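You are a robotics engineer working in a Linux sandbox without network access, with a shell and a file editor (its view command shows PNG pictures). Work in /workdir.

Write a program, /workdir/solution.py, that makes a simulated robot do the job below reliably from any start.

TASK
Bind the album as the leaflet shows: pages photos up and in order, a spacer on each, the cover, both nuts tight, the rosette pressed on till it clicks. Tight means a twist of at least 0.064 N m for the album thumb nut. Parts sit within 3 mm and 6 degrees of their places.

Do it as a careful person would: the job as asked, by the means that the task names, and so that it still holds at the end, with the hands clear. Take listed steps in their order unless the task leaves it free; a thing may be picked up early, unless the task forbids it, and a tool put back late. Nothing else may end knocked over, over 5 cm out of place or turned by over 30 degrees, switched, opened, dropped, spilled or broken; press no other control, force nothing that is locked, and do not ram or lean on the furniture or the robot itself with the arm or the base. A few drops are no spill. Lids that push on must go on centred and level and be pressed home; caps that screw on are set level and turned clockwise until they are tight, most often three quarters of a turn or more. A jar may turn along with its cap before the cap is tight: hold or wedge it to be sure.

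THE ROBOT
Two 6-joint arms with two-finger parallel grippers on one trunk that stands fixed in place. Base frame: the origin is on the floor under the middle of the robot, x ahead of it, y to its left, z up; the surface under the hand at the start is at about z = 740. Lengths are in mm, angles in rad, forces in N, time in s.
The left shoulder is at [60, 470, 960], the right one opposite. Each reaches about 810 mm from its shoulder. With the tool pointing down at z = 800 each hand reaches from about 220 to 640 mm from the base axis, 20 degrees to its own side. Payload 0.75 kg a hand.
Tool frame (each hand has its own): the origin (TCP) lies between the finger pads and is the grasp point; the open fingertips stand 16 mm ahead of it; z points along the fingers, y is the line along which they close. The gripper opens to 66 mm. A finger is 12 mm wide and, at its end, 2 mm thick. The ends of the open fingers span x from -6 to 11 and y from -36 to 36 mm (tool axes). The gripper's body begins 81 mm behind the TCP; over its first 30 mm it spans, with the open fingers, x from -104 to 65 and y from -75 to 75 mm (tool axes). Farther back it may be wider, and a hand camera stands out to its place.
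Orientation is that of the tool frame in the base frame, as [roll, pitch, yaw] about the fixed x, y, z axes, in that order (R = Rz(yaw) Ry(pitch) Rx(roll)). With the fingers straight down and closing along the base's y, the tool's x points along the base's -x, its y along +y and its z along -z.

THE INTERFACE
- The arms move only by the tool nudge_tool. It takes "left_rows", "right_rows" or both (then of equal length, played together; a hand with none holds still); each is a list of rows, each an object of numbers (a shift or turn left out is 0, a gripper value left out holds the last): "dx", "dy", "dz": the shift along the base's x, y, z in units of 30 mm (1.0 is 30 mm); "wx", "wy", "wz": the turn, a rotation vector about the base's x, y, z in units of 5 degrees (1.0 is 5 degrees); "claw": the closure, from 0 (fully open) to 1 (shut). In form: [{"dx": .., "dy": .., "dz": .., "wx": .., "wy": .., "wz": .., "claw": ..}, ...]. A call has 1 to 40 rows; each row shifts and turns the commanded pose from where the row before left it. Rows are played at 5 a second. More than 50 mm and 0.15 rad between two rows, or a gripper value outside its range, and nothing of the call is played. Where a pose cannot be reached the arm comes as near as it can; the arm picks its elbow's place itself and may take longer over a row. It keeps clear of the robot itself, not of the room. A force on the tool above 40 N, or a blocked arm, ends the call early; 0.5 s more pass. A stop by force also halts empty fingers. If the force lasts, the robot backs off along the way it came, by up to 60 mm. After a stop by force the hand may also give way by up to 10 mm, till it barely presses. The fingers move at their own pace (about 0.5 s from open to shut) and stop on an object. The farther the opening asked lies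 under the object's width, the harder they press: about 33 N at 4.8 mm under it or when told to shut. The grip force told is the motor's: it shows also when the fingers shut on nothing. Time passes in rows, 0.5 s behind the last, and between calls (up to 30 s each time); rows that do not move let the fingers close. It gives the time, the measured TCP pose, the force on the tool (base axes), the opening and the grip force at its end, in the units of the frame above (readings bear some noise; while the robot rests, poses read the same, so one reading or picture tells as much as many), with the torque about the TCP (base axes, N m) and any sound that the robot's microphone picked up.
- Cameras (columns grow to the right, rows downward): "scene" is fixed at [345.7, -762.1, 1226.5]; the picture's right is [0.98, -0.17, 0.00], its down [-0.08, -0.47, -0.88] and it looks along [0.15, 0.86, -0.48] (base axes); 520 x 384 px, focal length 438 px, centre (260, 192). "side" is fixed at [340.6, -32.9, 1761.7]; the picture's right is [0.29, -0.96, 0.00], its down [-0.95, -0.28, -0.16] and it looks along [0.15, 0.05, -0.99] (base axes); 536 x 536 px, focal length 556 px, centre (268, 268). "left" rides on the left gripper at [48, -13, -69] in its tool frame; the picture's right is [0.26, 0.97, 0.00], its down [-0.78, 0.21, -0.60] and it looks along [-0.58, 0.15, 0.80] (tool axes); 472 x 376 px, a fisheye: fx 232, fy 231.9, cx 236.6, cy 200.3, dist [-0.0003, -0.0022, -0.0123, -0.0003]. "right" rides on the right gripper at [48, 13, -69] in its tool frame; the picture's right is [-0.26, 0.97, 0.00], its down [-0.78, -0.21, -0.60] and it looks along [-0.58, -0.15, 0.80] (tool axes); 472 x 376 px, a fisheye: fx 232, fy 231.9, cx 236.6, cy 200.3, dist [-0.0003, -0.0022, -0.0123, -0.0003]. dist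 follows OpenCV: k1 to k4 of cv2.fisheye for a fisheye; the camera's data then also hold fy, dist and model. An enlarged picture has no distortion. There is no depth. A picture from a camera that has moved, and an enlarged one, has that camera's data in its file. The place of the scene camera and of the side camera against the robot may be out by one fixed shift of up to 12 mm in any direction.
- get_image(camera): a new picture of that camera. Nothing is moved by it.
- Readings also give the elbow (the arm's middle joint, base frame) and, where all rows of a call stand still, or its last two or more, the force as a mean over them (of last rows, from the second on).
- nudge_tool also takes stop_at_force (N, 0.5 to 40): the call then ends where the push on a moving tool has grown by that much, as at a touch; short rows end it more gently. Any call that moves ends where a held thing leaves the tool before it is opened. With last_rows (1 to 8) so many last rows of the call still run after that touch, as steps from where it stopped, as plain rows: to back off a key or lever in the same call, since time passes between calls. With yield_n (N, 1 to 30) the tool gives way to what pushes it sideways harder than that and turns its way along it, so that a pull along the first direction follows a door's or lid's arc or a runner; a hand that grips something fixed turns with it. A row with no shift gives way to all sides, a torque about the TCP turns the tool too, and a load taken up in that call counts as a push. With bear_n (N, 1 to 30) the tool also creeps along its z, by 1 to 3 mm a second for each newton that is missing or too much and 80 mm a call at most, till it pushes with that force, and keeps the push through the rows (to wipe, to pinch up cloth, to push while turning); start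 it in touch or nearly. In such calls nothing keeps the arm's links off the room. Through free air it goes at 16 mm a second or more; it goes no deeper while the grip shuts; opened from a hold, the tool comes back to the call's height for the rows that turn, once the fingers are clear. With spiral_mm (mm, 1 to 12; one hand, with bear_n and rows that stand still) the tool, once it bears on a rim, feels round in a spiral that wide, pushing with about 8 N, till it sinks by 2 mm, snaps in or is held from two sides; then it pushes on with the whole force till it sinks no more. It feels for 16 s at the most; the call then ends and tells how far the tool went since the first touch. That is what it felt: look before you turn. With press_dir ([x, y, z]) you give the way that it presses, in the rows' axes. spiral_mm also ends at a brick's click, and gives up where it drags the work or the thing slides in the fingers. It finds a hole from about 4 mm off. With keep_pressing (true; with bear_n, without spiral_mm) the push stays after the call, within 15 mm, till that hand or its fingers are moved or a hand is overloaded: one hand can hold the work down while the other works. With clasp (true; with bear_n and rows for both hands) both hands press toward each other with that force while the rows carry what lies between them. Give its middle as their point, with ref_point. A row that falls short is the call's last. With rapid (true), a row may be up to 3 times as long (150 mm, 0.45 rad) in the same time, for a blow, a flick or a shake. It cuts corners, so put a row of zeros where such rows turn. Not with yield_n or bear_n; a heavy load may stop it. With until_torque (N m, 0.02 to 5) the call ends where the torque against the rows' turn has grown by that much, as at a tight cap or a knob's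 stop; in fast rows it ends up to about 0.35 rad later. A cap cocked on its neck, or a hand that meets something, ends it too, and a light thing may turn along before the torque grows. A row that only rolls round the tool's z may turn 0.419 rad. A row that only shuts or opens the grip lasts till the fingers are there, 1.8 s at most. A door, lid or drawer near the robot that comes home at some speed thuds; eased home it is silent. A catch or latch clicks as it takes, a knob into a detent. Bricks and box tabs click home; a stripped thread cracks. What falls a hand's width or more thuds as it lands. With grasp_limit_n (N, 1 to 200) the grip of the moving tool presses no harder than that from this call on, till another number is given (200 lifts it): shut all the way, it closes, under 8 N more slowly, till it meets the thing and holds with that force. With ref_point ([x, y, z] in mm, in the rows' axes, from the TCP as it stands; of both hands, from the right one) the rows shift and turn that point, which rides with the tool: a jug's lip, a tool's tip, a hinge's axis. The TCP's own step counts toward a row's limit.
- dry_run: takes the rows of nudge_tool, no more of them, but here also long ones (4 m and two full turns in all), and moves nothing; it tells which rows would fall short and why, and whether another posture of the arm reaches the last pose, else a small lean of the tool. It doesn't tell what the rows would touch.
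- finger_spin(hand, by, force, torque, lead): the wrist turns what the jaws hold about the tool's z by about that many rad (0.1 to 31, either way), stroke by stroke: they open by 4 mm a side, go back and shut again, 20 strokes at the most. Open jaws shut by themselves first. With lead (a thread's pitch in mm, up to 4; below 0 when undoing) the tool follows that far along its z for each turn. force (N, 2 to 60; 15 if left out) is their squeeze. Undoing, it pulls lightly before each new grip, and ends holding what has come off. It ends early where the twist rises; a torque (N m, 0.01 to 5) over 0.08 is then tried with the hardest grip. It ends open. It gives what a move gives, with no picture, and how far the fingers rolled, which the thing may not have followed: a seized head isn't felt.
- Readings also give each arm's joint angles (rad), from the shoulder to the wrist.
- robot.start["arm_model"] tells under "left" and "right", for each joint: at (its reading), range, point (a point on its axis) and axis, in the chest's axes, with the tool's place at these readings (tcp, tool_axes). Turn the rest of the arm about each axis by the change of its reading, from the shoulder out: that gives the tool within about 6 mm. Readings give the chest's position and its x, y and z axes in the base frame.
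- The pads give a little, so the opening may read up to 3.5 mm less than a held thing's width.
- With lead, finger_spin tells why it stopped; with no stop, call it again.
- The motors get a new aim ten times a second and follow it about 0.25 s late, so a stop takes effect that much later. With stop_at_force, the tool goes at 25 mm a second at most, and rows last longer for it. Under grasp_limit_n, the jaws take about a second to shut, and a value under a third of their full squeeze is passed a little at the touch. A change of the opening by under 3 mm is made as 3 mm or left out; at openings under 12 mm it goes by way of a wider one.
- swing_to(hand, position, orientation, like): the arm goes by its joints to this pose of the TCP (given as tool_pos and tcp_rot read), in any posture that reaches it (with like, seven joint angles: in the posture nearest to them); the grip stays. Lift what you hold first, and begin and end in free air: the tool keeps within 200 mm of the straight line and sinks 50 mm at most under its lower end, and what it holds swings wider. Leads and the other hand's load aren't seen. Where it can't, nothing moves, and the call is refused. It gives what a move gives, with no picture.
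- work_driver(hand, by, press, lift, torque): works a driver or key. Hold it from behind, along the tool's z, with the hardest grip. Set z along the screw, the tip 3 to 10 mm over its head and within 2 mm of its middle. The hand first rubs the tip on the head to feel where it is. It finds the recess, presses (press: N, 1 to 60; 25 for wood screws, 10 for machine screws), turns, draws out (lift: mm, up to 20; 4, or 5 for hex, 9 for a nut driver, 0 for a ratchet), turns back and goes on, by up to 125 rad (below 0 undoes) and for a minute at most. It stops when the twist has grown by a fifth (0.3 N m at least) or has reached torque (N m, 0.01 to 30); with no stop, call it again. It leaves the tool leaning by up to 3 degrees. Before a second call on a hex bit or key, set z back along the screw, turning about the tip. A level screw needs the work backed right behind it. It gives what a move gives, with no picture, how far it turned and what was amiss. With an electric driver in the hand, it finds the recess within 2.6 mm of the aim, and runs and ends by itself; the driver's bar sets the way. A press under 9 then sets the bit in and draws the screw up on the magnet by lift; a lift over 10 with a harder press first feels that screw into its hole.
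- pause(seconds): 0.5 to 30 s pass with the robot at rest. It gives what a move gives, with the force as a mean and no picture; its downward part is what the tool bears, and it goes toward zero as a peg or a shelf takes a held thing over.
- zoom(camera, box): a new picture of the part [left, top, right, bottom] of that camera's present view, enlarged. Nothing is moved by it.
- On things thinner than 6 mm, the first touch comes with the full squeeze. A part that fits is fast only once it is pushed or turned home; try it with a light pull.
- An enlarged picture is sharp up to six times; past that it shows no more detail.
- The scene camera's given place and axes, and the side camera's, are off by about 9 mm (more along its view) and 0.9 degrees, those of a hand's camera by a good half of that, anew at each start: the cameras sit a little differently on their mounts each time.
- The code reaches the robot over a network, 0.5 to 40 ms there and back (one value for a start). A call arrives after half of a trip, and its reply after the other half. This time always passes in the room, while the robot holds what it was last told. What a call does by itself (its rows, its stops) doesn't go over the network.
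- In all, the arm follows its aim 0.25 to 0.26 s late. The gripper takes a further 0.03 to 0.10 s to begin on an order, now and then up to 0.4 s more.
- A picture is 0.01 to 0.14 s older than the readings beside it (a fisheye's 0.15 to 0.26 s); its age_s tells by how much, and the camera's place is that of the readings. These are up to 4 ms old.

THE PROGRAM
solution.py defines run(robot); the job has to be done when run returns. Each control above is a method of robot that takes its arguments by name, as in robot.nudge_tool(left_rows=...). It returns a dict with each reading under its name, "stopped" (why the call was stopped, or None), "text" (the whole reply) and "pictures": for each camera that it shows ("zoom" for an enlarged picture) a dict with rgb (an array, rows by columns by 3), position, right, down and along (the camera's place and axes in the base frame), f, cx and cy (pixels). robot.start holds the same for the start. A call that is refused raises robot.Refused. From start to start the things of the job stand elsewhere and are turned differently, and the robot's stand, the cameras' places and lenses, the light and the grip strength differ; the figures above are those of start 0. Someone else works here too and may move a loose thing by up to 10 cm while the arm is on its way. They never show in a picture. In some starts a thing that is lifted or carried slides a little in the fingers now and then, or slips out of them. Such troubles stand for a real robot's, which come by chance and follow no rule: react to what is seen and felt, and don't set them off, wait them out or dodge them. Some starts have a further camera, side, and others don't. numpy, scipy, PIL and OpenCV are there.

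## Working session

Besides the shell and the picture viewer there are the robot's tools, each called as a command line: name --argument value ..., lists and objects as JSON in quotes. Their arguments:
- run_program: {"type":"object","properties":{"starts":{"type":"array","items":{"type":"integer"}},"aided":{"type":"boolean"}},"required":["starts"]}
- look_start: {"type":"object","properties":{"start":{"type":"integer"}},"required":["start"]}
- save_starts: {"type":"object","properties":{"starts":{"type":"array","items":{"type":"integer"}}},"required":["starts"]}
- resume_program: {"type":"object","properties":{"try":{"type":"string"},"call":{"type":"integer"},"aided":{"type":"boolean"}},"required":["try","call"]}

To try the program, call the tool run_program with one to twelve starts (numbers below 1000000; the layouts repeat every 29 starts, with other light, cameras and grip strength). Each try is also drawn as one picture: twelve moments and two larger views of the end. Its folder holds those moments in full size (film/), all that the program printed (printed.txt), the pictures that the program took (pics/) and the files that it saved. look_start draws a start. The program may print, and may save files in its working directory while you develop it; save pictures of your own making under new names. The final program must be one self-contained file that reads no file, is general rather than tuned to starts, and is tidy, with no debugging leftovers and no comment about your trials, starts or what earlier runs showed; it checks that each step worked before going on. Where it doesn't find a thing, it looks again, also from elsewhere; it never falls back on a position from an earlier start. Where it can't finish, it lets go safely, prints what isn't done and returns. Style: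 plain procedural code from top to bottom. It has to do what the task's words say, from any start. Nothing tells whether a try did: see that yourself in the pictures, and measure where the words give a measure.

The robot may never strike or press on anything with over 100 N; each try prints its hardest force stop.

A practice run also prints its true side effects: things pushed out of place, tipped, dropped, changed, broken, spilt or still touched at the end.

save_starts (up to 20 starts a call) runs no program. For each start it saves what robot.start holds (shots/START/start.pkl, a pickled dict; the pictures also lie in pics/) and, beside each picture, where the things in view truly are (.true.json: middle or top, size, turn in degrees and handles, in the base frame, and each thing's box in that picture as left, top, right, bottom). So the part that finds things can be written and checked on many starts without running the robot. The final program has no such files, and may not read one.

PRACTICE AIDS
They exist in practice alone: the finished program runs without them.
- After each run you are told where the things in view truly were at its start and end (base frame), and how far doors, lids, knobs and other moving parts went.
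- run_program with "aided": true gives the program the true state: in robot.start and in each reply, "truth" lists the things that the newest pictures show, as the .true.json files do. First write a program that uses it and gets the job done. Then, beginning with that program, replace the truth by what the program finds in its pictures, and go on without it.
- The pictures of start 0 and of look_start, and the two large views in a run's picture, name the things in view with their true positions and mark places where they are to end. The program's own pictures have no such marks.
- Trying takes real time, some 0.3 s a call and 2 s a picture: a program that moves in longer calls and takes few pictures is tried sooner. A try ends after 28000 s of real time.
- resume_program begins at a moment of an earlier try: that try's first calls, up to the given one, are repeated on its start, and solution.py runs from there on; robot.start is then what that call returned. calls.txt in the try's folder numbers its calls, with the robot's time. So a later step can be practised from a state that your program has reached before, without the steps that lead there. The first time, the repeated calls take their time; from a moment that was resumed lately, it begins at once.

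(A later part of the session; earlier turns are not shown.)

```bash
cd /workdir && cat c_plan.py
```

```text
# ---------------------------------------------------------------- planning

def base_pose(arm):
    """Pose of the robot's base in the board's frame."""
    return frame(rot(arm.calib[3:6]), arm.calib[:3])


def floor_under(place):
    """Height of the album, the board or the table, whichever lies under a place."""
    if world.album is not None and (abs(apply(inv(world.album), place)[:2]) < (60, 27)).all():
        return world.stack
    return 0.0 if (abs(place[:2]) < BOARD_HALF).all() else TABLE


def obstacles(but):
    """Boxes (pose, half sizes, top) round all that stands up from the board, but for one thing."""
    boxes = [(thing.pose, thing.kind.half, thing.pose[2, 3] + thing.kind.height)
             for thing in world.things if thing is not but and thing.pose is not None and not thing.bound]
    boxes += world.fixtures + [(np.eye(4), BOARD_HALF, -2), (world.album, (61, 29), world.stack + 5)]
    boxes += [(world.album @ flat(side * POST_X, POST_Y, 0), (9, 9), POST_TOP + 8) for side in (1, -1)]
    return np.array([inv(box[0]) for box in boxes]), np.array([box[1] for box in boxes]), np.array([b[2] for b in boxes])


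def intrusion(points, boxes, margin):
    """How deep points reach into the boxes, widened by a margin."""
    poses, halves, tops = boxes
    local = np.einsum('bij,pj->bpi', poses[:, :2, :3], points) + poses[:, None, :2, 3]
    depth = np.minimum((halves[:, None] + margin - abs(local)).min(2), 3 * (tops[:, None] + 1 - points[:, 2]))
    return max(depth.max(), 0)


def crowding(arm, tip, opening, boxes):
    """How deep the hand would reach into things. What lies off the board's sides counts as a wall."""
    body = [[x, y, -95] for x in (-104, -60, 0, 65) for y in (-22, 22)] + [[-20, y, -95] for y in (-75, 75)]
    points = apply(tip, np.concatenate(finger_points(opening, [0, 5, 10, 18, 30, 45, 60, 80]) + [body]))
    free = np.maximum(BOARD_HALF + (10, 60), abs(tip[:2, 3]) + 26)
    beyond = np.max([points[:, 0] - free[0], abs(points[:, 1]) - free[1], base_pose(arm)[0, 3] + 200 - points[:, 0]], 0)
    return max(intrusion(points, boxes, 5), np.minimum(beyond, 92 - points[:, 2]).max())


def strain(arm, tip):
    """How awkward a pose is for an arm; infinite where the arm cannot take it."""
    q = joints_for(arm, tip)
    room = np.minimum(q - arm.limits[:, 0], arm.limits[:, 1] - q)
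    if room[1] < 0.025 or room[2] < 0.2 or room[[3, 5]].min() < 0.1 or q[4] < 0.1:
        return np.inf
    return (max(0.2 - room[1], 0) / 0.08) ** 2 + (max(0.35 - q[4], 0) / 0.12) ** 2 + (q[5] > 0)


def easiest(place, leans):
    """The arm, and its pose, that puts its fingertips at a place with the least strain."""
    options = [(arm, leaning(place, yaw, lean)) for arm in world.arms.values() for lean in leans
               for yaw in np.radians(np.arange(-60, 61, 10))]
    return min(options, key=lambda option: strain(*option) + option[0].parked + abs(heading(option[1])))


def round_grasp(post, yaw, lean, offset=0):
    """Where the fingertips go to turn a nut on a post."""
    dip = 4.9 * np.sin(np.radians(lean))
    return flat(*post[:2], POST_TOP - 3, yaw) @ leaning([offset + 1.2 * dip, 0, dip], 0, lean)


def stroke_yaws(arm, post, lean):
    """The longest clockwise run of yaws, up to a quarter turn, through which a hand can go round a post."""
    best, run = [], []
    for yaw in np.radians(np.arange(141, -142, -3)):
        run = run + [yaw] if strain(arm, round_grasp(post, yaw, lean)) < 4.6 else []
        best = max(best, run, key=len)
    return best[max(len(best) - 31, 0) // 2:][:31]


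def opening_for(kind):
    return min(2 * kind.half[1] + 14, 66)


def grasp_pose(kind, pose, hold, short=0):
    """Where the fingertips take a thing that lies at a pose, with a hold of (lean, offset, turn); or mm short of that."""
    lean, offset, turn = hold
    lowest, dip = -kind.depth, 4.9 * np.sin(np.radians(lean))
    if not kind.round:
        fingers = apply(pose, [[offset, side * (kind.half[1] + 2), 0] for side in (1, -1)])
        lowest = max(lowest, *(floor_under(place) + 0.3 - place[2] for place in fingers))
    return pose @ leaning([offset + 0.6 * dip * kind.round, 0, lowest + dip + short], turn, lean)


def holds(kind):
    """The ways to hold a kind of thing, each with what speaks against it."""
    offsets, fair = (kind.half[0] * np.array([0, -0.33, -0.6]), kind.half[0] / 7) if kind.round else ((0, -12, -24, -34), 22)
    return {(lean, offset, turn): ((lean - 31) / 14) ** 2 + (max(lean - 37, 0) / 4) ** 2 + (offset / fair) ** 2
            for lean in LEANS for offset in offsets for turn in ((0, np.pi) if kind.turns == 1 else (0,))}


def best_turn(arm, kind, pose, hold, boxes):
    """Of the poses in which a thing looks the same, the easiest for a hold: (cost, pose)."""
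    options = []
    for yaw in np.arange(kind.turns) * 2 * np.pi / kind.turns:
        turned = pose @ flat(0, 0, 0, yaw)
        tip = grasp_pose(kind, turned, hold)
        cost = strain(arm, tip)
        if cost < np.inf and boxes:
            cost += crowding(arm, tip, opening_for(kind), boxes) ** 2 / 3
        options.append((cost + 0.2 * abs(heading(tip)), turned))
    return min(options, key=lambda option: option[0])


def free_spots(kind, boxes):
    """Bare places between the arms where a thing can be put down flat."""
    base = base_pose(world.arms['left'])
    cover = np.mgrid[-1:1:21j, -1:1:9j, 0:1].reshape(3, -1).T * np.r_[kind.half, 0]
    edge, spots = -BOARD_HALF[0], []
    for yaw in (0,) if kind.round else (0, -0.45, 0.45, -0.9, 0.9):
        length = abs(apply(flat(0, 0, 0, yaw), cover)[:, 0]).max()
        for x in edge + np.array([35, 65, 95, 130, -length - 12, -length - 40]):
            for y in base[1, 3] + np.arange(-120, 121, 12 if yaw == 0 and not kind.round else 24):
                spot = flat(x, y, 0 if x > edge else TABLE, yaw)
                if not intrusion(apply(spot, cover), boxes, 9):
                    spots.append(spot)
    return spots


def plan(thing, cost_at_goal, set_down=False):
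    """Chooses the arm and the hold for a thing, and a spot to leave it at where one arm cannot do all.

    cost_at_goal(arm, hold) tells how awkward the work at the album would be. Returns (arm, hold, pose, spot)."""
    kind, boxes, options = thing.kind, obstacles(thing), holds(thing.kind)
    takes, gives = [], []
    for arm in world.arms.values():
        for hold, cost in options.items():
            take, pose = best_turn(arm, kind, thing.pose, hold, boxes)
            takes.append((cost + take, arm, hold, pose))
            gives.append(np.inf if kind.round and hold[1] else cost_at_goal(arm, hold))
    best = min(((take[0] + give + 100 * set_down, *take[1:], None) for take, give in zip(takes, gives)),
               key=lambda option: option[0])
    if best[0] > HANDOVER:
        firsts = sorted(takes, key=lambda take: take[0])[:4]
        seconds = sorted(((give + options[take[2]], *take[1:3]) for take, give in zip(takes, gives)),
                         key=lambda second: second[0])[:4]
        for spot in free_spots(kind, boxes):
            later = HANDOVER + (spot[2, 3] < 0) + min(cost + best_turn(arm, kind, spot, hold, boxes)[0]
                                                      for cost, arm, hold in seconds)
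            for cost, arm, hold, pose in firsts:
                if cost + later < best[0]:
                    put, turned = best_turn(arm, kind, spot, hold, boxes)
                    best = min(best, (cost + later + put, arm, hold, pose, turned), key=lambda option: option[0])
    print('  plan', thing.name, round(best[0], 1), best[1].name, best[2], np.degrees(heading(best[3])).round(), None if best[4] is None else (best[4][:3, 3].round(), np.degrees(heading(best[4])).round()))
    if best[0] == np.inf:
        raise Trouble('the %s is out of reach' % thing.name)
    return best[1:]
```

```bash
cd /workdir && sed -n 1,330p d_work.py
```

```text
# ------------------------------------------------------------ looking round

def park(arm):
    if not arm.parked:
        travel(arm, base_pose(arm) @ leaning([320, arm.side * 290, BOARD_HEIGHT + 110], 0, 5), 100, opening=66)
        arm.parked = True


def call_up(arm):
    """Gives one arm the whole board."""
    for other in world.arms.values():
        if other is not arm:
            park(other)
    arm.parked = False


def look_from(arm, poses, height=SAFE):
    """A view with open fingers from the first of some poses that the arm takes with ease."""
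    call_up(arm)
    travel(arm, min(poses, key=lambda pose: max(strain(arm, pose), 3)), height, opening=66)
    return look(arm)


def settled(view, kind, pose):
    """A fitted pose, moved along the line of sight onto what the thing lies on, and level unless clearly not."""
    place, eye = pose[:3, 3], inv(view.board)[:3, 3]
    if not kind.round:
        if pose[2, 2] < np.cos(0.07):
            return pose
        return flat(*place[:2], place[2] if place[2] > floor_under(place) + 2.5 else floor_under(place), heading(pose))
    for _ in range(2):
        floor = ASKEW if -1 < (abs(place[:2]) - BOARD_HALF).max() < kind.half[0] + 1 else floor_under(place)
        place = place + (place + kind.thick * UP - eye) * (floor - place[2]) / (place[2] + kind.thick - eye[2])
    return flat(*place[:2], floor, heading(pose))


def planes_for(view, kind, anywhere):
    """Where a thing may lie: (plane, reach, count of finds). Anywhere includes on others and against the posts."""
    below = inv(view.board)[:2, 3]
    if not anywhere:
        return [(flat(*below, 0 if kind.round or kind.holes_y is None else 5), 330, 8)]
    planes, slopes = [(flat(*below, height), 330, 8) for height in (5, 18, 32)], np.arange(0.1, 0.7, 0.15)
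    if world.album is not None and not kind.round:
        for y, z, rolls in ((POST_Y, POST_TOP, np.arange(-0.3, 0.9, 0.08)), (-28, world.stack, slopes),
                            (28, world.stack, -slopes)):
            planes += [(world.album @ frame(rot([roll, 0, 0]), [0, y, z]), 60, 1) for roll in rolls]
    return planes


def is_known(view, kind, pose, anywhere):
    """Whether a find is only a thing, or part of a thing, whose place is known."""
    eye = inv(view.board)[:3, 3]
    ray = apply(pose, kind.thick * UP) - eye
    for thing in world.things:
        if thing.pose is not None:
            aside = np.linalg.norm(np.cross(apply(thing.pose, thing.kind.thick * UP) - eye, ray)) / np.linalg.norm(ray)
            alike = thing.kind.round if kind.round else thing.kind is kind and not thing.bound
            inside = (abs(apply(inv(thing.pose), pose[:3, 3])[:2]) < thing.kind.half + 3).all()
            if alike and aside < 9 or inside and not anywhere:
                return True
    return False


def take_stock(view, anywhere=False):
    """Looks for all things whose place is not known."""
    for name, kind in KINDS.items():
        missing = [thing for thing in world.things if thing.kind is kind and thing.pose is None]
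        guesses = [pose for plane, reach, count in (planes_for(view, kind, anywhere) if missing else ())
                   for score, pose in search(view, kind, plane, reach)[:count]
                   if score > (0.33 if anywhere else 0.45) and (abs(pose[:2, 3]) < BOARD_HALF + (150, 110)).all()]
        for pose, quality in refine(view, kind, guesses, *((5, 0.07) if anywhere else (3, 0.03))):
            if (missing and quality > (0.93 if kind.round else 0.86) and is_sound(view, kind, pose, quality)
                    and not is_known(view, kind, pose, anywhere)):
                missing.pop(0).pose = settled(view, kind, pose)
                print('  found', name, anywhere, round(quality, 2), pose[:3, 3].round(1), np.degrees([heading(pose), np.arccos(min(pose[2, 2], 1))]).round())


def survey():
    """Looks from one place after another till every thing has been seen."""
    for dx, dy, height, anywhere in ((0, 0, 160, False), (-35, 40, 150, False), (0, 0, 130, True)):
        for x, y, lean in ((380, 260, 40), (540, 240, 33), (380, -50, 40), (380, -290, 40), (540, -280, 33),
                           (280, -120, 25), (300, -340, 20), (300, 120, 25), (500, -60, 33)):
            if all(thing.pose is not None for thing in world.things):
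                return
            arm = world.arms['left' if y > 0 else 'right']
            poses = [base_pose(arm) @ leaning([x + dx, y + dy, BOARD_HEIGHT + height], yaw, lean - less)
                     for yaw in (0, -0.3, -0.6) for less in (0, 10, 20)]
            take_stock(look_from(arm, poses, height), anywhere)
    if any(thing.pose is None for thing in world.things):
        raise Trouble('not found: ' + ', '.join(thing.name for thing in world.things if thing.pose is None))


def look_for(arm, thing):
    """Looks from above for a thing that has fallen or been moved near where the hand is."""
    print('  LOOK FOR', thing.name, tip_pose(arm)[:3, 3].round())
    arm.held = thing.pose = None
    grip(arm, 66)
    for height in (90, 140):
        if thing.pose is None:
            tip = tip_pose(arm)
            travel(arm, raised(tip, max(height - tip[2, 3], 0)), height)
            view = look(arm)
            take_stock(view)
            take_stock(view, anywhere=True)


def sight(view, thing):
    """Finds a thing in a close view. False if it is no longer about where it was."""
    kind, planes = thing.kind, [raised(thing.pose, lift) for lift in (0, 5, -5)]
    if thing.pose[2, 2] < np.cos(0.05):
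        planes += [thing.pose @ frame(rot([roll, 0, 0]), 0) for roll in (0.1, -0.1)]
    guesses = [thing.pose] + [pose for plane in planes for _, pose in search(view, kind, plane, 20, False)[:2]]
    for pose, quality in refine(view, kind, guesses, 3, 0.04):
        print('  sight', thing.name, round(quality, 2), (gap(thing.pose, pose) * K).round(1))
        if is_sound(view, kind, pose, quality):
            thing.pose = settled(view, kind, pose)
            return True
    return False


# ------------------------------------------------------ taking and leaving

def holding(arm, kind):
    return abs(arm.opening - 2 * kind.half[1] + 1) < 4


def pick(arm, thing, hold):
    """Takes a thing, if it still lies where it was last seen."""
    kind = thing.kind
    if not sight(look_from(arm, [grasp_pose(kind, thing.pose, hold, 24)]), thing):
        look_for(arm, thing)
        return False
    goal = grasp_pose(kind, thing.pose, hold)
    glide(arm, grasp_pose(kind, thing.pose, hold, 8), opening=opening_for(kind))
    for _ in range(3):
        glide(arm, goal, 3, free=False)
        miss = gap(tip_pose(arm), goal)
        if miss[2] > -1.3 and np.linalg.norm(miss[:2]) < 2.5:
            break
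    grip(arm, 0, kind.squeeze)
    print('  pick', thing.name, (miss * K).round(1), (gap(tip_pose(arm), goal) * K).round(1), arm.opening)
    if not holding(arm, kind):
        grip(arm, opening_for(kind))
        return False
    x, _, z = apply(inv(thing.pose @ flat(0, 0, 0, hold[2])), tip_pose(arm)[:3, 3])
    arm.held = arm.taken = inv(flat(0, 0, 0, hold[2]) @ leaning([x, 0, z], 0, hold[0]))
    world.in_hand = thing
    return True


def measure_hold(arm, thing):
    """Looks how the thing sits in the fingers, where it may have pivoted or slid. False if it is not held properly."""
    kind = thing.kind
    if not holding(arm, kind):
        return False
    view = world.view = look(arm)
    if kind.round:
        pose, quality = refine(view, kind, [view.tip @ arm.held], 0.3, 0.015)[0]
    else:
        guesses = [view.tip @ frame(rot([0, pivot, 0]), 0) @ arm.held @ flat(0, 0, -slide)
                   for pivot in np.linspace(-0.24, 0.24, 7) for slide in (0, 3, 6)]
        pose, quality = refine(view, kind, guesses, 1, (0.015, 0.03))[0]
    print('  hold', round(quality, 2), (gap(np.eye(4), inv(view.tip @ arm.held) @ pose) * K).round(1), arm.opening)
    if quality < (0.35 if kind.round else 0.74):
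        return False
    arm.held = inv(view.tip) @ pose
    return True


def lowest_finger(tip):
    return apply(tip, [[-4.9, 0, 0], [4.9, 0, 0]])[:, 2].min()


def let_go(arm, thing, pose, floor):
    """Lowers the held thing till it is just above a pose, or the fingers just above a floor, and opens them."""
    goal = pose @ inv(arm.held)
    goal = raised(goal, max(floor - lowest_finger(goal), 0) + 1)
    if goal[2, 3] < tip_pose(arm)[2, 3] - 1:
        glide(arm, goal, free=False)
    print('  release', (gap(pose, tip_pose(arm) @ arm.held) * K).round(1))
    grip(arm, min(2 * thing.kind.half[1] + 8, 66))
    arm.held, thing.pose = None, pose


def put_down(arm, thing, spot):
    """Leaves the held thing at a spot; if it has slipped out, looks where it lies."""
    arm.held = arm.taken
    if holding(arm, thing.kind):
        travel(arm, raised(spot @ inv(arm.held), 14))
    if holding(arm, thing.kind):
        let_go(arm, thing, spot, floor_under(spot[:3, 3]))
    else:
        look_for(arm, thing)


def fetch(thing, cost_at_goal):
    """Gets a thing into the hand that is to fit it, handing it over where need be: (arm, hold)."""
    for _ in range(10):
        survey()
        askew = thing.kind.round and thing.pose[2, 3] == ASKEW
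        arm, hold, thing.pose, spot = plan(thing, cost_at_goal, set_down=askew)
        if pick(arm, thing, hold):
            if spot is None:
                return arm, hold
            put_down(arm, thing, spot)
    raise Trouble('the %s could not be picked up' % thing.name)


def lower_onto(arm, thing, goal, depth):
    """Rehearses the way down to just over a pose of the held thing, then goes depth mm past that pose.

    Returns where the thing has got to, or None if it is not held properly."""
    bias = come_down(arm, raised(goal, 6) @ inv(arm.held))
    print('  above', (gap(goal, tip_pose(arm) @ arm.held) * K).round(1))
    if measure_hold(arm, thing):
        come_down(arm, raised(goal, 6) @ inv(arm.held), bias, 6 + depth, sway=not thing.kind.round)
        if measure_hold(arm, thing):
            print('  in', (gap(goal, tip_pose(arm) @ arm.held) * K).round(1))
            return tip_pose(arm) @ arm.held
    return None


# ---------------------------------------------------------------- the stack

def layer_pose(kind, height):
    """Where a flat part belongs when its underside is at this height."""
    return world.album @ flat(0, POST_Y - kind.holes_y, height)


def post_place(side):
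    return apply(world.album, [side * POST_X, POST_Y, POST_TOP])


def at_posts(kind, pose):
    """Of a flat part's two holes: the greater height, and the greater distance from the nearest post."""
    holes = apply(inv(world.album) @ pose, [[side * POST_X, kind.holes_y, 0] for side in (1, -1)])
    return holes[:, 2].max(), np.hypot(abs(holes[:, 0]) - POST_X, holes[:, 1] - POST_Y).max()


def thread(arm, thing, turn):
    """Brings the held part's holes over the posts and lowers it onto their tips. True once it is on both."""
    kind = thing.kind
    travel(arm, layer_pose(kind, POST_TOP + 16) @ turn @ inv(arm.held))
    for dx, dy in ((0, 0), (0, 0), (0, 0), (0, 0.9), (0, -0.9)):
        goal = flat(dx, dy, 0) @ layer_pose(kind, POST_TOP) @ turn
        if not measure_hold(arm, thing) or strain(arm, goal @ inv(arm.held)) > 20:
            return False
        reached = lower_onto(arm, thing, goal, 5)
        if reached is None:
            return False
        height, miss = at_posts(kind, reached)
        if height < POST_TOP - 1.8 and miss < 5:
            return True
        glide(arm, raised(tip_pose(arm), 16))
    return False


def work_down(arm, thing, turn):
    """Works a threaded part past the ledges under the posts' threads, and leaves it on the stack."""
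    kind, level = thing.kind, LEDGE + 2.5
    for _ in range(3):
        wriggle(arm, layer_pose(kind, max(LEDGE - 4.5, world.stack - 1)) @ turn @ inv(arm.held))
        if not measure_hold(arm, thing):
            break
        print('  down', np.round(at_posts(kind, tip_pose(arm) @ arm.held), 1), (gap(layer_pose(kind, 0) @ turn, tip_pose(arm) @ arm.held) * K).round(1))
        if at_posts(kind, tip_pose(arm) @ arm.held)[0] < LEDGE - 0.9:
            level = max(world.stack, 7)
            break
        glide(arm, layer_pose(kind, level) @ turn @ inv(arm.held), 3, free=False)
    let_go(arm, thing, layer_pose(kind, level) @ turn, level)
    thing.pose = None


def rub_down(thing):
    """Wriggles shut fingertips down between the posts, to free a part that has caught."""
    top = world.stack + thing.kind.thick
    arm, pose = easiest(apply(world.album, [5, POST_Y, top]), (25, 31, 36))
    pose = raised(pose, top - lowest_finger(pose))
    call_up(arm)
    travel(arm, raised(pose, POST_TOP + 14 - top), opening=0)
    glide(arm, raised(pose, POST_TOP - world.stack))
    wriggle(arm, raised(pose, -2), 0.6)
    print('  RUB', (gap(pose, tip_pose(arm)) * K).round(1))
    glide(arm, raised(pose, POST_TOP + 14 - top), 10)
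    thing.pose = None


def follow_album(view):
    """Takes the album's place from the tips of its posts, where both show."""
    (far, first), (near, second) = (find_brass(view, post_place(side)) for side in (1, -1))
    print('  posts', round(first, 2), round(second, 2), apply(inv(world.album), [far, near])[:, :2].round(1).tolist())
    if min(first, second) > 0.65 and np.linalg.norm(far - near - post_place(1) + post_place(-1)) < 2.2:
        seen = flat(*(far + near)[:2] / 2, 0, np.arctan2(*(far - near)[1::-1])) @ flat(0, -POST_Y, 0)
        step = gap(world.album, seen)
        world.album = shifted(world.album, step if np.linalg.norm(step[:2]) > 1.5 else step / 2)


def find_layer(view, kind):
    """The pose of a flat part on the posts, be it on the stack or caught on a ledge or tip; None if it is not there."""
    guesses = [layer_pose(kind, world.stack)]
    for high in (LEDGE, POST_TOP):
        guesses += [layer_pose(kind, high - drop / 2) @ frame(rot([0, side * drop / 2 / POST_X, 0]), 0)
                    for drop in np.arange(0, 0.85 * (high - world.stack), 6) for side in (1, -1)]
    fits = refine(view, kind, guesses, 1, (0.01, 0.02), slide=1)
    for pose, quality in fits:
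        if at_posts(kind, pose)[1] < 2.5 and is_sound(view, kind, pose, quality):
            print('  seated', round(quality, 2), np.round(at_posts(kind, pose) - np.r_[world.stack, 0], 1), (gap(guesses[0], pose) * K).round(1))
            return pose
    print('  NOT SEEN', [(round(q, 2), np.round(at_posts(kind, p), 1)) for p, q in fits[:2]])
    return None


def inspect_album(thing):
    """Looks down on the album, for its place and for a flat part that may be on it."""
    arm = world.arms['left']
    for place in ([-30, 3, 64], [-45, -8, 74], [-18, 12, 84]):
        view = look_from(arm, [world.album @ leaning(place, yaw, 33) for yaw in (-0.2, -0.4, 0)])
        follow_album(view)
        pose = find_layer(view, thing.kind)
        thing.pose = thing.pose if pose is None else pose
        if thing.pose is not None:
            return
    look_for(arm, thing)


def stack_up(thing):
    """Threads one flat part onto the posts and sees to it that it lies flat on the stack."""
    kind, rubs = thing.kind, 0
```

```bash
cd /workdir && sed -n 330,640p d_work.py; cat dbg.py
```

```text
    kind, rubs = thing.kind, 0
    for _ in range(12):
        survey()
        height, miss = at_posts(kind, thing.pose)
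        if miss < 3.5 and height < world.stack + 2.8:
            thing.bound, thing.pose = True, layer_pose(kind, world.stack)
            world.stack += kind.thick
            return
        if miss < 3.5 and rubs < 3:
            rubs += 1
            rub_down(thing)
        else:
            seat, rubs = layer_pose(kind, world.stack + 4), 0
            arm, hold = fetch(thing, lambda arm, hold: best_turn(arm, kind, seat, hold, None)[0])
            turn = inv(seat) @ best_turn(arm, kind, seat, hold, None)[1]
            if thread(arm, thing, turn):
                work_down(arm, thing, turn)
            else:
                put_down(arm, thing, thing.pose)
        inspect_album(thing)
    raise Trouble('the %s could not be threaded' % thing.name)


# ----------------------------------------------------------------- the nuts

def circling(arm, post, turn, sink, step):
    """Motor aims that carry the hand clockwise round a post, step rad a row, bearing down by sink mm."""
    tip = tip_pose(arm)
    tip = raised(tip @ flat(0, apply(inv(tip), post)[1], 0), -sink)
    path = [joints_for(arm, flat(*post, -angle) @ flat(*-post) @ tip) for angle in np.linspace(0, max(turn, 0.05), 12)]
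    return aims_for(arm, spaced(arm, [arm.q] + path[1:], 30, step))[0]


def twist_in(arm, reply):
    """The twist against a clockwise turn, from the torque on the wrist's last joint."""
    axis = forward(arm, arm.q)[:3, 2]
    return np.array(reply[arm.name + '_torque']) @ axis / axis[2]


def start_nut(arm, thing, side, lean):
    """Sets the held nut on a post and gives it its first turn. Returns the post's place, or None."""
    yaws = stroke_yaws(arm, post_place(side), lean)
    travel(arm, flat(*post_place(side), yaws[0]) @ flat(-28, 0, 18) @ inv(arm.held))
    if not measure_hold(arm, thing):
        return None
    post, score = find_brass(world.view, post_place(side))
    print('  post', round(score, 2), (post - post_place(side)).round(1), len(yaws))
    post = post if score > 0.65 else post_place(side)
    glide(arm, flat(*post, yaws[0]) @ flat(0, 0, 20) @ inv(arm.held), 10)
    for _ in range(5):
        reached = lower_onto(arm, thing, flat(*post, yaws[0]), 4)
        if reached is None:
            return None
        if np.linalg.norm(reached[:2, 3] - post[:2]) < 1.5:
            aims = circling(arm, post, yaws[0] - yaws[-1], 3, 0.06)
            r = play(arm, aims, [None] * len(aims))
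            print('  started', (tip_pose(arm) @ arm.held)[:3, 3] - post, nut_truth(r))
            arm.held = None
            return post
        glide(arm, raised(tip_pose(arm), 16))
    return None


def look_after_work(arm):
    """A look after work that may have shifted the board; the other arm and the things on the table are told."""
    doubt, before = np.diag(np.r_[2, 2, 0, 0, 0, 0.003, np.zeros(9)] ** 2), base_pose(arm)
    arm.spread = arm.spread + doubt
    view = look(arm)
    drift = base_pose(arm) @ inv(before)
    for other in world.arms.values():
        if other is not arm:
            other.calib = np.r_[gap(np.eye(4), drift @ base_pose(other)), other.calib[6:]]
            other.spread = other.spread + doubt / 8
    for thing in world.things:
        if thing.pose is not None and thing.pose[2, 3] == TABLE:
            thing.pose = flat(*apply(drift, thing.pose[:3, 3])[:2], TABLE, heading(thing.pose))
    return view


def find_nut_on(arm, post):
    """Opens the fingers and looks at the nut between them. Returns the middle of its foot, or None."""
    grip(arm, 32)
    swing(arm, arm.q - hang(arm, arm.q)[0])
    guesses = [flat(*post[:2], world.stack + 2) @ flat(x, y, 0) for x, y in ((0, 0), (3, 0), (-3, 0), (0, 3), (0, -3))]
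    pose, quality = refine(look_after_work(arm), KINDS['nut'], guesses, 30, 0.003)[0]
    print('  nut', round(quality, 2), (pose[:2, 3] - post[:2]).round(1), pose[2, 3].round(1), base_pose(arm)[:2, 3].round(1), nut_truth(REC[-1][2]))
    return pose[:3, 3] if quality > 0.7 and abs(pose[2, 3] - LEDGE - 4) < 8 else None


def grasp_anew(arm, post, yaws, lean):
    """Opens the fingers, goes back round the nut to the first of the yaws and grips it hard."""
    back = [yaw for yaw in yaws[:0:-1] if yaw > heading(tip_pose(arm))] + [yaws[0]]
    path = [joints_for(arm, round_grasp(post, yaw, lean)) for yaw in back]
    aims = [arm.aim] + aims_for(arm, spaced(arm, [arm.q] + path, 30, 0.14))[0]
    play(arm, aims + aims[-1:] * 2, [28] * (len(aims) + 1) + [10], grasp_limit_n=200)
    print('   shut', (gap(round_grasp(post, yaws[0], lean), tip_pose(arm)) * K).round(0)[:3], arm.opening, end='')
    return holding(arm, KINDS['nut'])


def is_tight(heights, twists):
    """Whether a nut is down on the cover, has stopped sinking, and has met the twist asked for.

    Both lists hold (turns made, value); the fingers slip round a nut that is tight."""
    turns = heights[-1][0]
    if turns < 4:
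        return False
    (at, height), (when, twist) = np.transpose(heights), np.transpose(twists)
    late = at > turns - 2.2
    sinking = -stats.theilslopes(height[late], at[late])[0] if late.sum() > 3 else PITCH
    rise = twist[when > turns - 1].mean() - np.median(twist[when < 3.5])
    print('  tight?', round(turns, 2), round(sinking, 2), round(np.median(height[-3:]), 1), round(rise, 3))
    return sinking < PITCH / 3 and np.median(height[-3:]) < world.stack + 2 and (rise > TIGHT or turns > 10)


def run_down(arm, post, lean):
    """Turns a nut that sits on its post, stroke by stroke, till it is tight. False if it is no longer seen there."""
    turns, heights, twists = 0, [], []
    for _ in range(180):
        if not heights or not arm.sure or turns > heights[-1][0] + (0.7 if turns < 4 else 0.35):
            foot = find_nut_on(arm, post)
            if foot is None:
                return False
            heights.append((turns, foot[2]))
            if is_tight(heights, twists):
                return True
            post = np.r_[foot[:2], POST_TOP]
            yaws = stroke_yaws(arm, post, lean)
        if turns > 13:
            break
        if not grasp_anew(arm, post, yaws, lean):
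            arm.sure = False
            continue
        start, engaged = heading(tip_pose(arm)), heights[-1][1] < max(heights[0][1] - PITCH, world.stack + 2)
        aims = circling(arm, post, start - yaws[-1], *((1, 0.11) if engaged else (3, 0.06)))
        reply = play(arm, aims, [None] * len(aims))
        turns += max(start - heading(tip_pose(arm)), 0) / (2 * np.pi)
        twists.append((turns, twist_in(arm, reply)))
        print('  turn', np.degrees(start - heading(tip_pose(arm))).round(), round(twists[-1][1], 2), reply['clock'], nut_truth(reply))
    raise Trouble('a nut does not get tight')


def screw_on(thing, side):
    """Screws a nut down tight on the far or the near post."""
    def cost_at_goal(arm, hold):
        count = len(stroke_yaws(arm, post_place(side), hold[0]))
        return 80 / count if count > 6 else np.inf

    arm = None
    for _ in range(8):
        survey()
        if arm is not None and np.linalg.norm(thing.pose[:2, 3] - post_place(side)[:2]) < 7:
            post = np.r_[thing.pose[:2, 3], POST_TOP]
            call_up(arm)
            travel(arm, raised(round_grasp(post, stroke_yaws(arm, post, lean)[-1], lean), 6), opening=40)
        else:
            arm, (lean, _, _) = fetch(thing, cost_at_goal)
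            post = start_nut(arm, thing, side, lean)
        if post is None:
            put_down(arm, thing, thing.pose)
        elif run_down(arm, post, lean):
            thing.bound, thing.pose = True, flat(*post_place(side)[:2], world.stack)
            return
        else:
            look_for(arm, thing)
    raise Trouble('a nut could not be screwed on')


# -------------------------------------------------------------- the rosette

def set_on_stud(arm, thing, seat):
    """Leaves the held rosette on the stud. Returns its pose there, or None if it is not on it."""
    travel(arm, seat @ flat(-32, 0, 22) @ inv(arm.held))
    if not measure_hold(arm, thing):
        return None
    stud, score = find_brass(world.view, seat[:3, 3] + 5 * UP)
    print('  stud', round(score, 2), (stud - seat[:3, 3]).round(1))
    if score > 0.65:
        seat = flat(*stud[:2], seat[2, 3], heading(seat))
    glide(arm, raised(seat, 22) @ inv(arm.held), 10)
    for _ in range(4):
        reached = lower_onto(arm, thing, raised(seat, 6), 6)
        if reached is None:
            return None
        if world.snapped or reached[2, 3] < seat[2, 3] + 3 and np.linalg.norm(gap(seat, reached)[:2]) < 2.5:
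            grip(arm, 40)
            arm.held = None
            glide(arm, raised(tip_pose(arm), 24), 4, free=False)
            return seat
        glide(arm, raised(tip_pose(arm), 16))
    return None


def press(arm, seat, lean):
    """Puts two fingertips on the rosette, beside its pearl, and bears down harder and harder till it snaps."""
    tip = seat @ leaning([5, 0, 10 + 4.9 * np.sin(np.radians(lean))], 0, lean)
    grip(arm, 13)
    if arm.opening > 20:
        return grip(arm, 40)
    bias = come_down(arm, raised(tip, 7))
    come_down(arm, raised(tip, 7), bias, 8)
    rest, height = arm.aim, tip_pose(arm)[2, 3]
    print('  touch', (gap(tip, tip_pose(arm)) * K).round(1))
    levers = np.array([height - tip_pose(arm, arm.q + 1e-3 * e)[2, 3] for e in np.eye(6)])
    for force in (8, 13, 18, 22, 26, 29, 32, 35):
        if world.snapped:
            break
        reply = play(arm, [rest + levers * force / STIFFNESS] * 3, [None] * 3)
        print('  press', force, reply[arm.name + '_force'], (gap(tip, tip_pose(arm)) * K).round(1), nut_truth(reply))
        if reply['stopped'] or reply[arm.name + '_force'][2] > 29:
            break
    play(arm, [rest] * 2, [None] * 2)
    glide(arm, raised(tip, 22), 8, free=False)


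def press_on(thing):
    """Sets the rosette on the cover's stud and presses it home."""
    kind, seat, presses = thing.kind, None, 0
    for _ in range(10):
        survey()
        miss = np.inf if seat is None else np.linalg.norm(gap(seat, thing.pose)[:2])
        if world.snapped and miss < 7:
            thing.bound = True
            return
        if miss < 3 and presses < 3:
            call_up(arm)
            travel(arm, grasp_pose(kind, seat, hold, 24), 50)
        else:
            stud, presses = world.album @ flat(0, STUD_Y, world.stack), 0
            arm, hold = fetch(thing, lambda arm, hold: best_turn(arm, kind, stud, hold, None)[0])
            seat, world.snapped = best_turn(arm, kind, stud, hold, None)[1], False
            placed = set_on_stud(arm, thing, seat)
            if placed is None:
                put_down(arm, thing, thing.pose)
                continue
            seat = thing.pose = placed
        if not world.snapped:
            presses += 1
            press(arm, seat, hold[0])
        if not sight(look_from(arm, [grasp_pose(kind, seat, hold, 24)], 50), thing):
            look_for(arm, thing)
    raise Trouble('the rosette could not be pressed on')


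# ------------------------------------------------------------------ the job

def prepare():
    """Calibrates both arms, finds all parts and takes a close look at the back cover."""
    set_up(world.arms['right'])
    park(world.arms['right'])
    set_up(world.arms['left'])
    survey()
    spacers = [thing for thing in world.things if thing.name == 'spacer']
    for thing, pose in zip(spacers, sorted((thing.pose for thing in spacers), key=lambda pose: abs(pose[1, 3]))):
        thing.pose = pose
    back, arm = world.things[0], world.arms['left']
    world.fixtures = [(back.pose @ flat(x, y, 0), (12, 10), 8) for x in (-57, 57) for y in (-28, 28)]
    for thing in world.things[1:12]:
        x, y = (52, 24) if thing.name == 'spacer' else (30, 20)
        world.fixtures += [(thing.pose @ flat(side * x, 0, 0), (2, y), 7) for side in (1, -1)]
    for _ in range(4):
        survey()
        back.pose = flat(*back.pose[:2, 3], 0, np.arctan(np.tan(heading(back.pose))))
        if sight(look_from(arm, [back.pose @ leaning([-10, 10, 60], -0.4, 36)]), back):
            back.bound, world.album = True, flat(*back.pose[:2, 3], 0, heading(back.pose))
            return
        look_for(arm, back)
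    raise Trouble('the back cover could not be made out')


def assemble():
    *layers, far_nut, near_nut, rosette = world.things[1:]
    for thing in layers:
        stack_up(thing)
    screw_on(far_nut, 1)
    screw_on(near_nut, -1)
    press_on(rosette)


def withdraw():
    """Puts back what a hand still holds, and takes both hands away."""
    for arm in world.arms.values():
        if arm.held is not None:
            put_down(arm, world.in_hand, world.in_hand.pose)
        if arm.seen_at is not None:
            grip(arm, max(arm.opening, 40))
            park(arm)


def run(robot):
    world.robot = robot
    world.arms = {name: make_arm(robot.start, name) for name in ('right', 'left')}
    names = ['back cover'] + [name for colour in PAGE_ORDER for name in (colour + ' page', 'spacer')]
    world.things = [SimpleNamespace(name=name, kind=KINDS[name], pose=None, bound=False)
                    for name in names + ['front cover', 'nut', 'nut', 'rosette']]
    note(robot.start)
    try:
        prepare()
        assemble()
    except (Trouble, robot.Refused) as trouble:
        print('Stopped:', trouble)
    withdraw()
    left = [thing.name for thing in world.things[1:] if not thing.bound]
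    print('Not done: ' + ', '.join(left) if left else 'The album is bound.')


DROPS = 0
import sys, pickle, time, traceback, copy, os
np.set_printoptions(suppress=True, linewidth=200, precision=2)
K = np.array([1, 1, 1, 1000, 1000, 1000])
REC, VIEWS, STATES, T0 = [], [], {}, time.time()


class Proxy:
    def __init__(s, robot):
        s.r = robot; s.start = robot.start; s.Refused = robot.Refused; s.n = 0

    def __getattr__(s, k):
        f = getattr(s.r, k)
        def g(**kw):
            r = f(**kw); s.n += 1
            REC.append((k, kw, r))
            t = r.get('text', '')
            extra = [l for l in t.split('\n') if l and not l.startswith(('left_', 'right_', 'chest', 'clock', 'left joints', 'right joints', 'truth'))]
            extra = [l for l in extra if not l.startswith('stops so far')]
            if extra and k not in ('get_image', 'zoom'):
                print('   [call %d %s] %s' % (s.n, k, ' | '.join(extra)[:300]))
            return r
        return g


def checkpoint(tag):
    d = {k: v for k, v in vars(world).items() if k not in ('robot', 'view')}
    STATES[world.robot.n] = pickle.dumps(d)
    print('CHECKPOINT', tag, 'call', world.robot.n, 'real', round(time.time() - T0))


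def _wrap(name):
    f = globals()[name]
    def g(*a, **kw):
        r = f(*a, **kw); checkpoint(name + ' ' + getattr(a[0], 'name', '') if a else name); return r
    globals()[name] = g


for _n in ('prepare', 'stack_up', 'screw_on', 'press_on'):
    if _n in globals(): _wrap(_n)
_locate, _refine = locate, refine
def locate(arm, picture):
    v = _locate(arm, picture); v.n = world.robot.n; v.arm = arm.name; v.fits = []; VIEWS.append(v); return v
def refine(view, kind, pose, *a, **kw):
    r = _refine(view, kind, pose, *a, **kw)
    if hasattr(view, 'fits'): view.fits.append(([n for n in KINDS if KINDS[n] is kind][0], pose, a, r[:3]))
    return r


_follow, RNG = follow, np.random.default_rng()
def follow(arm, postures, free=True, **kw):
    if DROPS and arm.held is not None and len(postures) > 10 and RNG.random() < DROPS * (1 if sys._getframe(1).f_code.co_name == 'travel' else 0.2 if sys._getframe(1).f_code.co_name == 'come_down' and len(postures) < 30 else 0):
        _follow(arm, postures[:RNG.integers(4, len(postures))], free=False)
        print('  INJECTED DROP', world.in_hand.name, (tip_pose(arm) @ arm.held)[:3, 3].round())
        grip(arm, min(arm.opening + 12, 66)); note(world.robot.pause(seconds=0.5)); r = grip(arm, 0, 20); arm.sure = False
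        return r
    return _follow(arm, postures, free=free, **kw)


_run = run
def run(robot):
    t0 = time.time()
    p = Proxy(robot)
    try:
        if 'RESUME' in globals():
            vars(world).update(pickle.loads(pickle.load(open('/workdir/runs/%s/states.pkl' % RESUME[0], 'rb'))[RESUME[3] if len(RESUME) > 3 else RESUME[1]]))
            world.robot = p; p.n = RESUME[1]
            for t in world.things: t.kind = KINDS[t.name]
            if len(RESUME) > 3:
                note(robot.start)
                for a in world.arms.values(): a.sure = False; a.aim = a.q - hang(a, a.q)[0]
            globals()[RESUME[2]]()
        else:
            _run(p)
    except Exception:
        print(traceback.format_exc()[-900:])
    print('calls', p.n, 'real', round(time.time() - t0), time.strftime('%H:%M', time.gmtime(t0)), time.strftime('%H:%M'), '\n' + '.' * 1500)
    for v in VIEWS: v.rgb = v.rgb.astype(np.float16)
    pickle.dump(dict(start=robot.start, rec=REC, views=VIEWS), open('rec.pkl', 'wb'))
    pickle.dump(STATES, open('states.pkl', 'wb'))


def nut_truth(r):
    t = [t for t in r.get('truth', []) if ('nut' in t['name'] or 'rosette' in t['name']) and t['centre'][2] > 770]
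    c = [t for t in r.get('truth', []) if 'back cover' in t['name']]
    return ' '.join('%s %d %d |' % (np.array(t['centre'], int), t['yaw'], t['tilt']) for t in t + c)
```

```bash
cd /workdir; cat lib.py; cat e4.py; cat t66.py; cat t67.py; cat t57.py; cat tplan.py; nproc; ls runs | tail -30
```

```text
import pickle,time,sys
exec(open('/workdir/a_core.py').read()+open('/workdir/b_see.py').read()+open('/workdir/c_plan.py').read())
from mont import mont
np.set_printoptions(suppress=True,linewidth=200,precision=2)
K=np.array([1,1,1,1000,1000,1000])
def rect(v,pose,hx,hy,res=.25):
    xs=np.arange(hx,-hx-1e-6,-res);ys=np.arange(hy,-hy-1e-6,-res)
    P=np.stack(np.broadcast_arrays(xs[:,None],ys[None,:],0.),-1)
    return np.nan_to_num(sample(v.rgb,v.picture,v.board@pose,P)).clip(0,255).astype(np.uint8)
def draw(v,kind,pose,res=.25,m=12):
    z=kind.edges[0][0,2];hx,hy=kind.half+m
    I=rect(v,pose@flat(0,0,z),hx,hy,res)
    cam=inv(v.board@pose)[:3,3]
    for p in kind.edges[0]:
        p=cam+(p-cam)*(z-cam[2])/(p[2]-cam[2]);I[int(round((hx-p[0])/res)),int(round((hy-p[1])/res))]=(0,255,255)
    return I
def old(run):
    X=pickle.load(open(f'runs/{run}/rec.pkl','rb'))['extra'];g={}
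    for e in X:
        v=e[2]
        if not hasattr(v,'locked'): continue
        raw=v.picture['rgb'].astype(np.float32)
        g.setdefault(e[1],np.nansum(v.rgb,(0,1))/raw.sum((0,1)))
        v.rgb=without_fingers(SimpleNamespace(opening=v.opening,mount=inv(v.tip)@inv(v.board)),v.picture,raw*g[e[1]])
    return [e for e in X if hasattr(e[2],'locked')]
def load(run):
    X=pickle.load(open(f'runs/{run}/rec.pkl','rb'))
    for v in X['views']: v.rgb=v.rgb.astype(np.float32)
    return X,{v.n:v for v in X['views']}


def tr(name):
    r = world.robot.get_image(camera='scene')
    return [(t['name'][-9:], t['centre'], t['yaw'], t['tilt'], t['foot_top_z']) for t in r['truth'] if any(n in t['name'] for n in name) and abs(t['centre'][1] - B[1]) < 118 and t['centre'][0] < 590]


def drag_test(thing, at, way, sink, names, bear=None):
    arm, pose = easiest(at, (25, 31, 36))
    pose = raised(pose, at[2] - lowest_finger(pose))
    call_up(arm)
    travel(arm, raised(pose, 14), opening=0)
    glide(arm, raised(pose, -sink), 3, free=False)
    print(' touch', arm.name, (gap(pose, tip_pose(arm)) * K).round(1), tr(names))
    end = flat(*way, 0) @ raised(pose, -sink)
    if bear:
        aims = aims_for(arm, spaced(arm, line(arm, arm.q, end), 4))[0]
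        r = play(arm, aims, [None] * len(aims), bear_n=bear, press_dir=[0, 0, -1]); arm.sure = False; arm.aim = arm.q - hang(arm, arm.q)[0]
    else:
        r = follow(arm, spaced(arm, line(arm, joints_for(arm, raised(pose, -sink)), end), 4), free=False)
    print(' dragged', way, sink, bear, (gap(pose, tip_pose(arm)) * K).round(1), r[arm.name + '_force'], tr(names))
    glide(arm, raised(tip_pose(arm), 30), 8, free=False)
    return arm


def assemble():
    global B
    B = -base_pose(world.arms['left'])[:2, 3]
    page, spacer = world.things[1], world.things[2]
    for thing, y, names in ((page, 80, ['page', 'back']), (spacer, -80, ['spacer', 'back'])):
        seat = layer_pose(thing.kind, 7)
        arm, hold = fetch(thing, lambda arm, hold: best_turn(arm, thing.kind, seat, hold, None)[0])
        put_down(arm, thing, flat(-55, y, 0))
        for way, sink, bear in (((0, -12), 2, None), ((0, 12), 5, None), ((15, 0), 4, None), ((-15, 0), 1, 3)):
            drag_test(thing, apply(thing.pose, [0, 0, thing.kind.thick]), way, sink, names, bear)
            look_for(arm, thing)
            survey()
    arm, hold = fetch(page, lambda arm, hold: best_turn(arm, page.kind, seat, hold, None)[0])
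    travel(arm, world.album @ flat(0, 36, 50) @ inv(arm.held))
    look_for(arm, page)
    print('LEANING', tr(['page', 'back']))
    survey()
    for _ in range(2):
        drag_test(page, apply(page.pose, [0, 18, 2]), (0, 25), 4, ['page', 'back'])
        look_for(arm, page)
        survey()
from lib import *
X,V=load('034_start23')
for n in (456,460,463,479,502,525,535,539):
    p=find_fallen_nut(V[n],np.array([-36,-233,0.])); print(n,None if p is None else (p[:3,3],np.degrees(heading(p))))
for run in ('034_start4','034_start9','034_start5'):
    X,V=load(run)
    for v in X['views']:
        for name,g,a,r in v.fits:
            if name=='nut' and a==(3,0.04): print(run,v.n,r[0][1],end=''); find_fallen_nut(v,g[0][:3,3])
from lib import *
X,V=load('034_start23')
ims=[]
for n in (456,460,535):
    v=V[n]
    I=rect(v,flat(-39,-233,9),16,16,.1).astype(np.float32)
    r,g,b=np.moveaxis(I,-1,0)
    m=likeness(I,'brass',np.True_)
    y=(g+8)/(b+8)
    ims+= [I.astype(np.uint8), np.repeat((m*255).astype(np.uint8)[...,None],3,2), np.repeat(np.clip((y-1.2)*200,0,255).astype(np.uint8)[...,None],3,2)]
    if n==456: print(I[170,60:100:4].astype(int).tolist())
mont(ims,6,'v/b.png',list('abcdefghi'))
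from tplan import *
exec(open('d_work.py').read())
for s in map(int,sys.argv[1:]):
    print('START',s,setup(s),[t.pose[:3,3] for t in world.things[11:]]);t0=time.time()
    for t in world.things[:11]: t.bound=True
    world.stack=31
    for t,side in zip(world.things[11:],(1,-1,0)):
        if side:
            def cost(arm,hold):
                c=len(stroke_yaws(arm, post_place(side), hold[0])); return 80/c if c>6 else np.inf
        else: cost=lambda arm,hold: best_turn(arm,t.kind,world.album@flat(0,STUD_Y,31),hold,None)[0]
        try:
            arm,hold,pose,spot=plan(t,cost)
            if spot is not None: t.pose=spot;plan(t,cost)
        except Trouble as e: print('TROUBLE',e)
        t.bound=True
    print(round(time.time()-t0))
from lib import *
import json,glob
def setup(s):
    T={}
    for f in glob.glob(f'shots/{s}/pics/*.true.json'):
        for t in json.load(open(f))['things']: T[(t['name'],tuple(t['centre']))]=t
    st=pickle.load(open(f'shots/{s}/start.pkl','rb'))
    B=np.array([k[1] for k in T if 'back' in k[0]][0][:2])+[55,0]
    for n in('left','right'):
        a=world.arms[n]=make_arm(st,n);a.calib[:2]=-B
    world.things=[];world.album=flat(-55,0,0);world.fixtures=[(world.album@flat(x,y,0),(12,10),8) for x in (-57,57) for y in (-28,28)];world.stack=3
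    def add(n,x,y,z): 
        t=SimpleNamespace(name=n,kind=KINDS[n],pose=flat(x,y,z),bound=False);world.things.append(t)
        if n=='spacer': world.fixtures+=[(t.pose@flat(e*52,0,0),(2,24),7) for e in(1,-1)]
        elif z==7: world.fixtures+=[(t.pose@flat(e*30,0,0),(2,20),7) for e in(1,-1)]
    for i,(c,p) in enumerate(zip(PAGE_ORDER,((75,245),(-80,155),(-80,335),(75,155),(-80,245)))): add(c+' page',*p,7);add('spacer',-80,-150-48*i,7)
    add('front cover',75,-155,7)
    for w in('nut','rosette'):
        for n,c in T:
            if w in n: add(w,c[0]-B[0],c[1]-B[1],c[2]-752)
    return B
if __name__=='__main__':
  for s in map(int,sys.argv[1:]):
    print('START',s,setup(s));t0=time.time()
    for t in world.things[:11]:
        goal=world.album@flat(0,20 if t.name=='spacer' else 0,world.stack+4)
        cost=lambda arm,hold: best_turn(arm,t.kind,goal,hold,None)[0]
        if t.name!='spacer' or world.stack in(5,25):
            arm,hold,pose,spot=plan(t,cost)
            if spot is not None: t.pose=spot;plan(t,cost)
        t.bound=True;world.stack+=2 if 'page' in t.name else 3
    print(time.time()-t0)
2
029_start5
030_start1
031_start1
032_start16
032_start27
032_start6
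032_start8
033_start1
033_start11
033_start13
033_start16
033_start27
033_start3
033_start6
033_start8
034_start12
034_start19
034_start23
034_start32
034_start35
034_start37
034_start4
034_start42
034_start45
034_start5
034_start7
034_start9
035_start4
035_start5
035_start9
```

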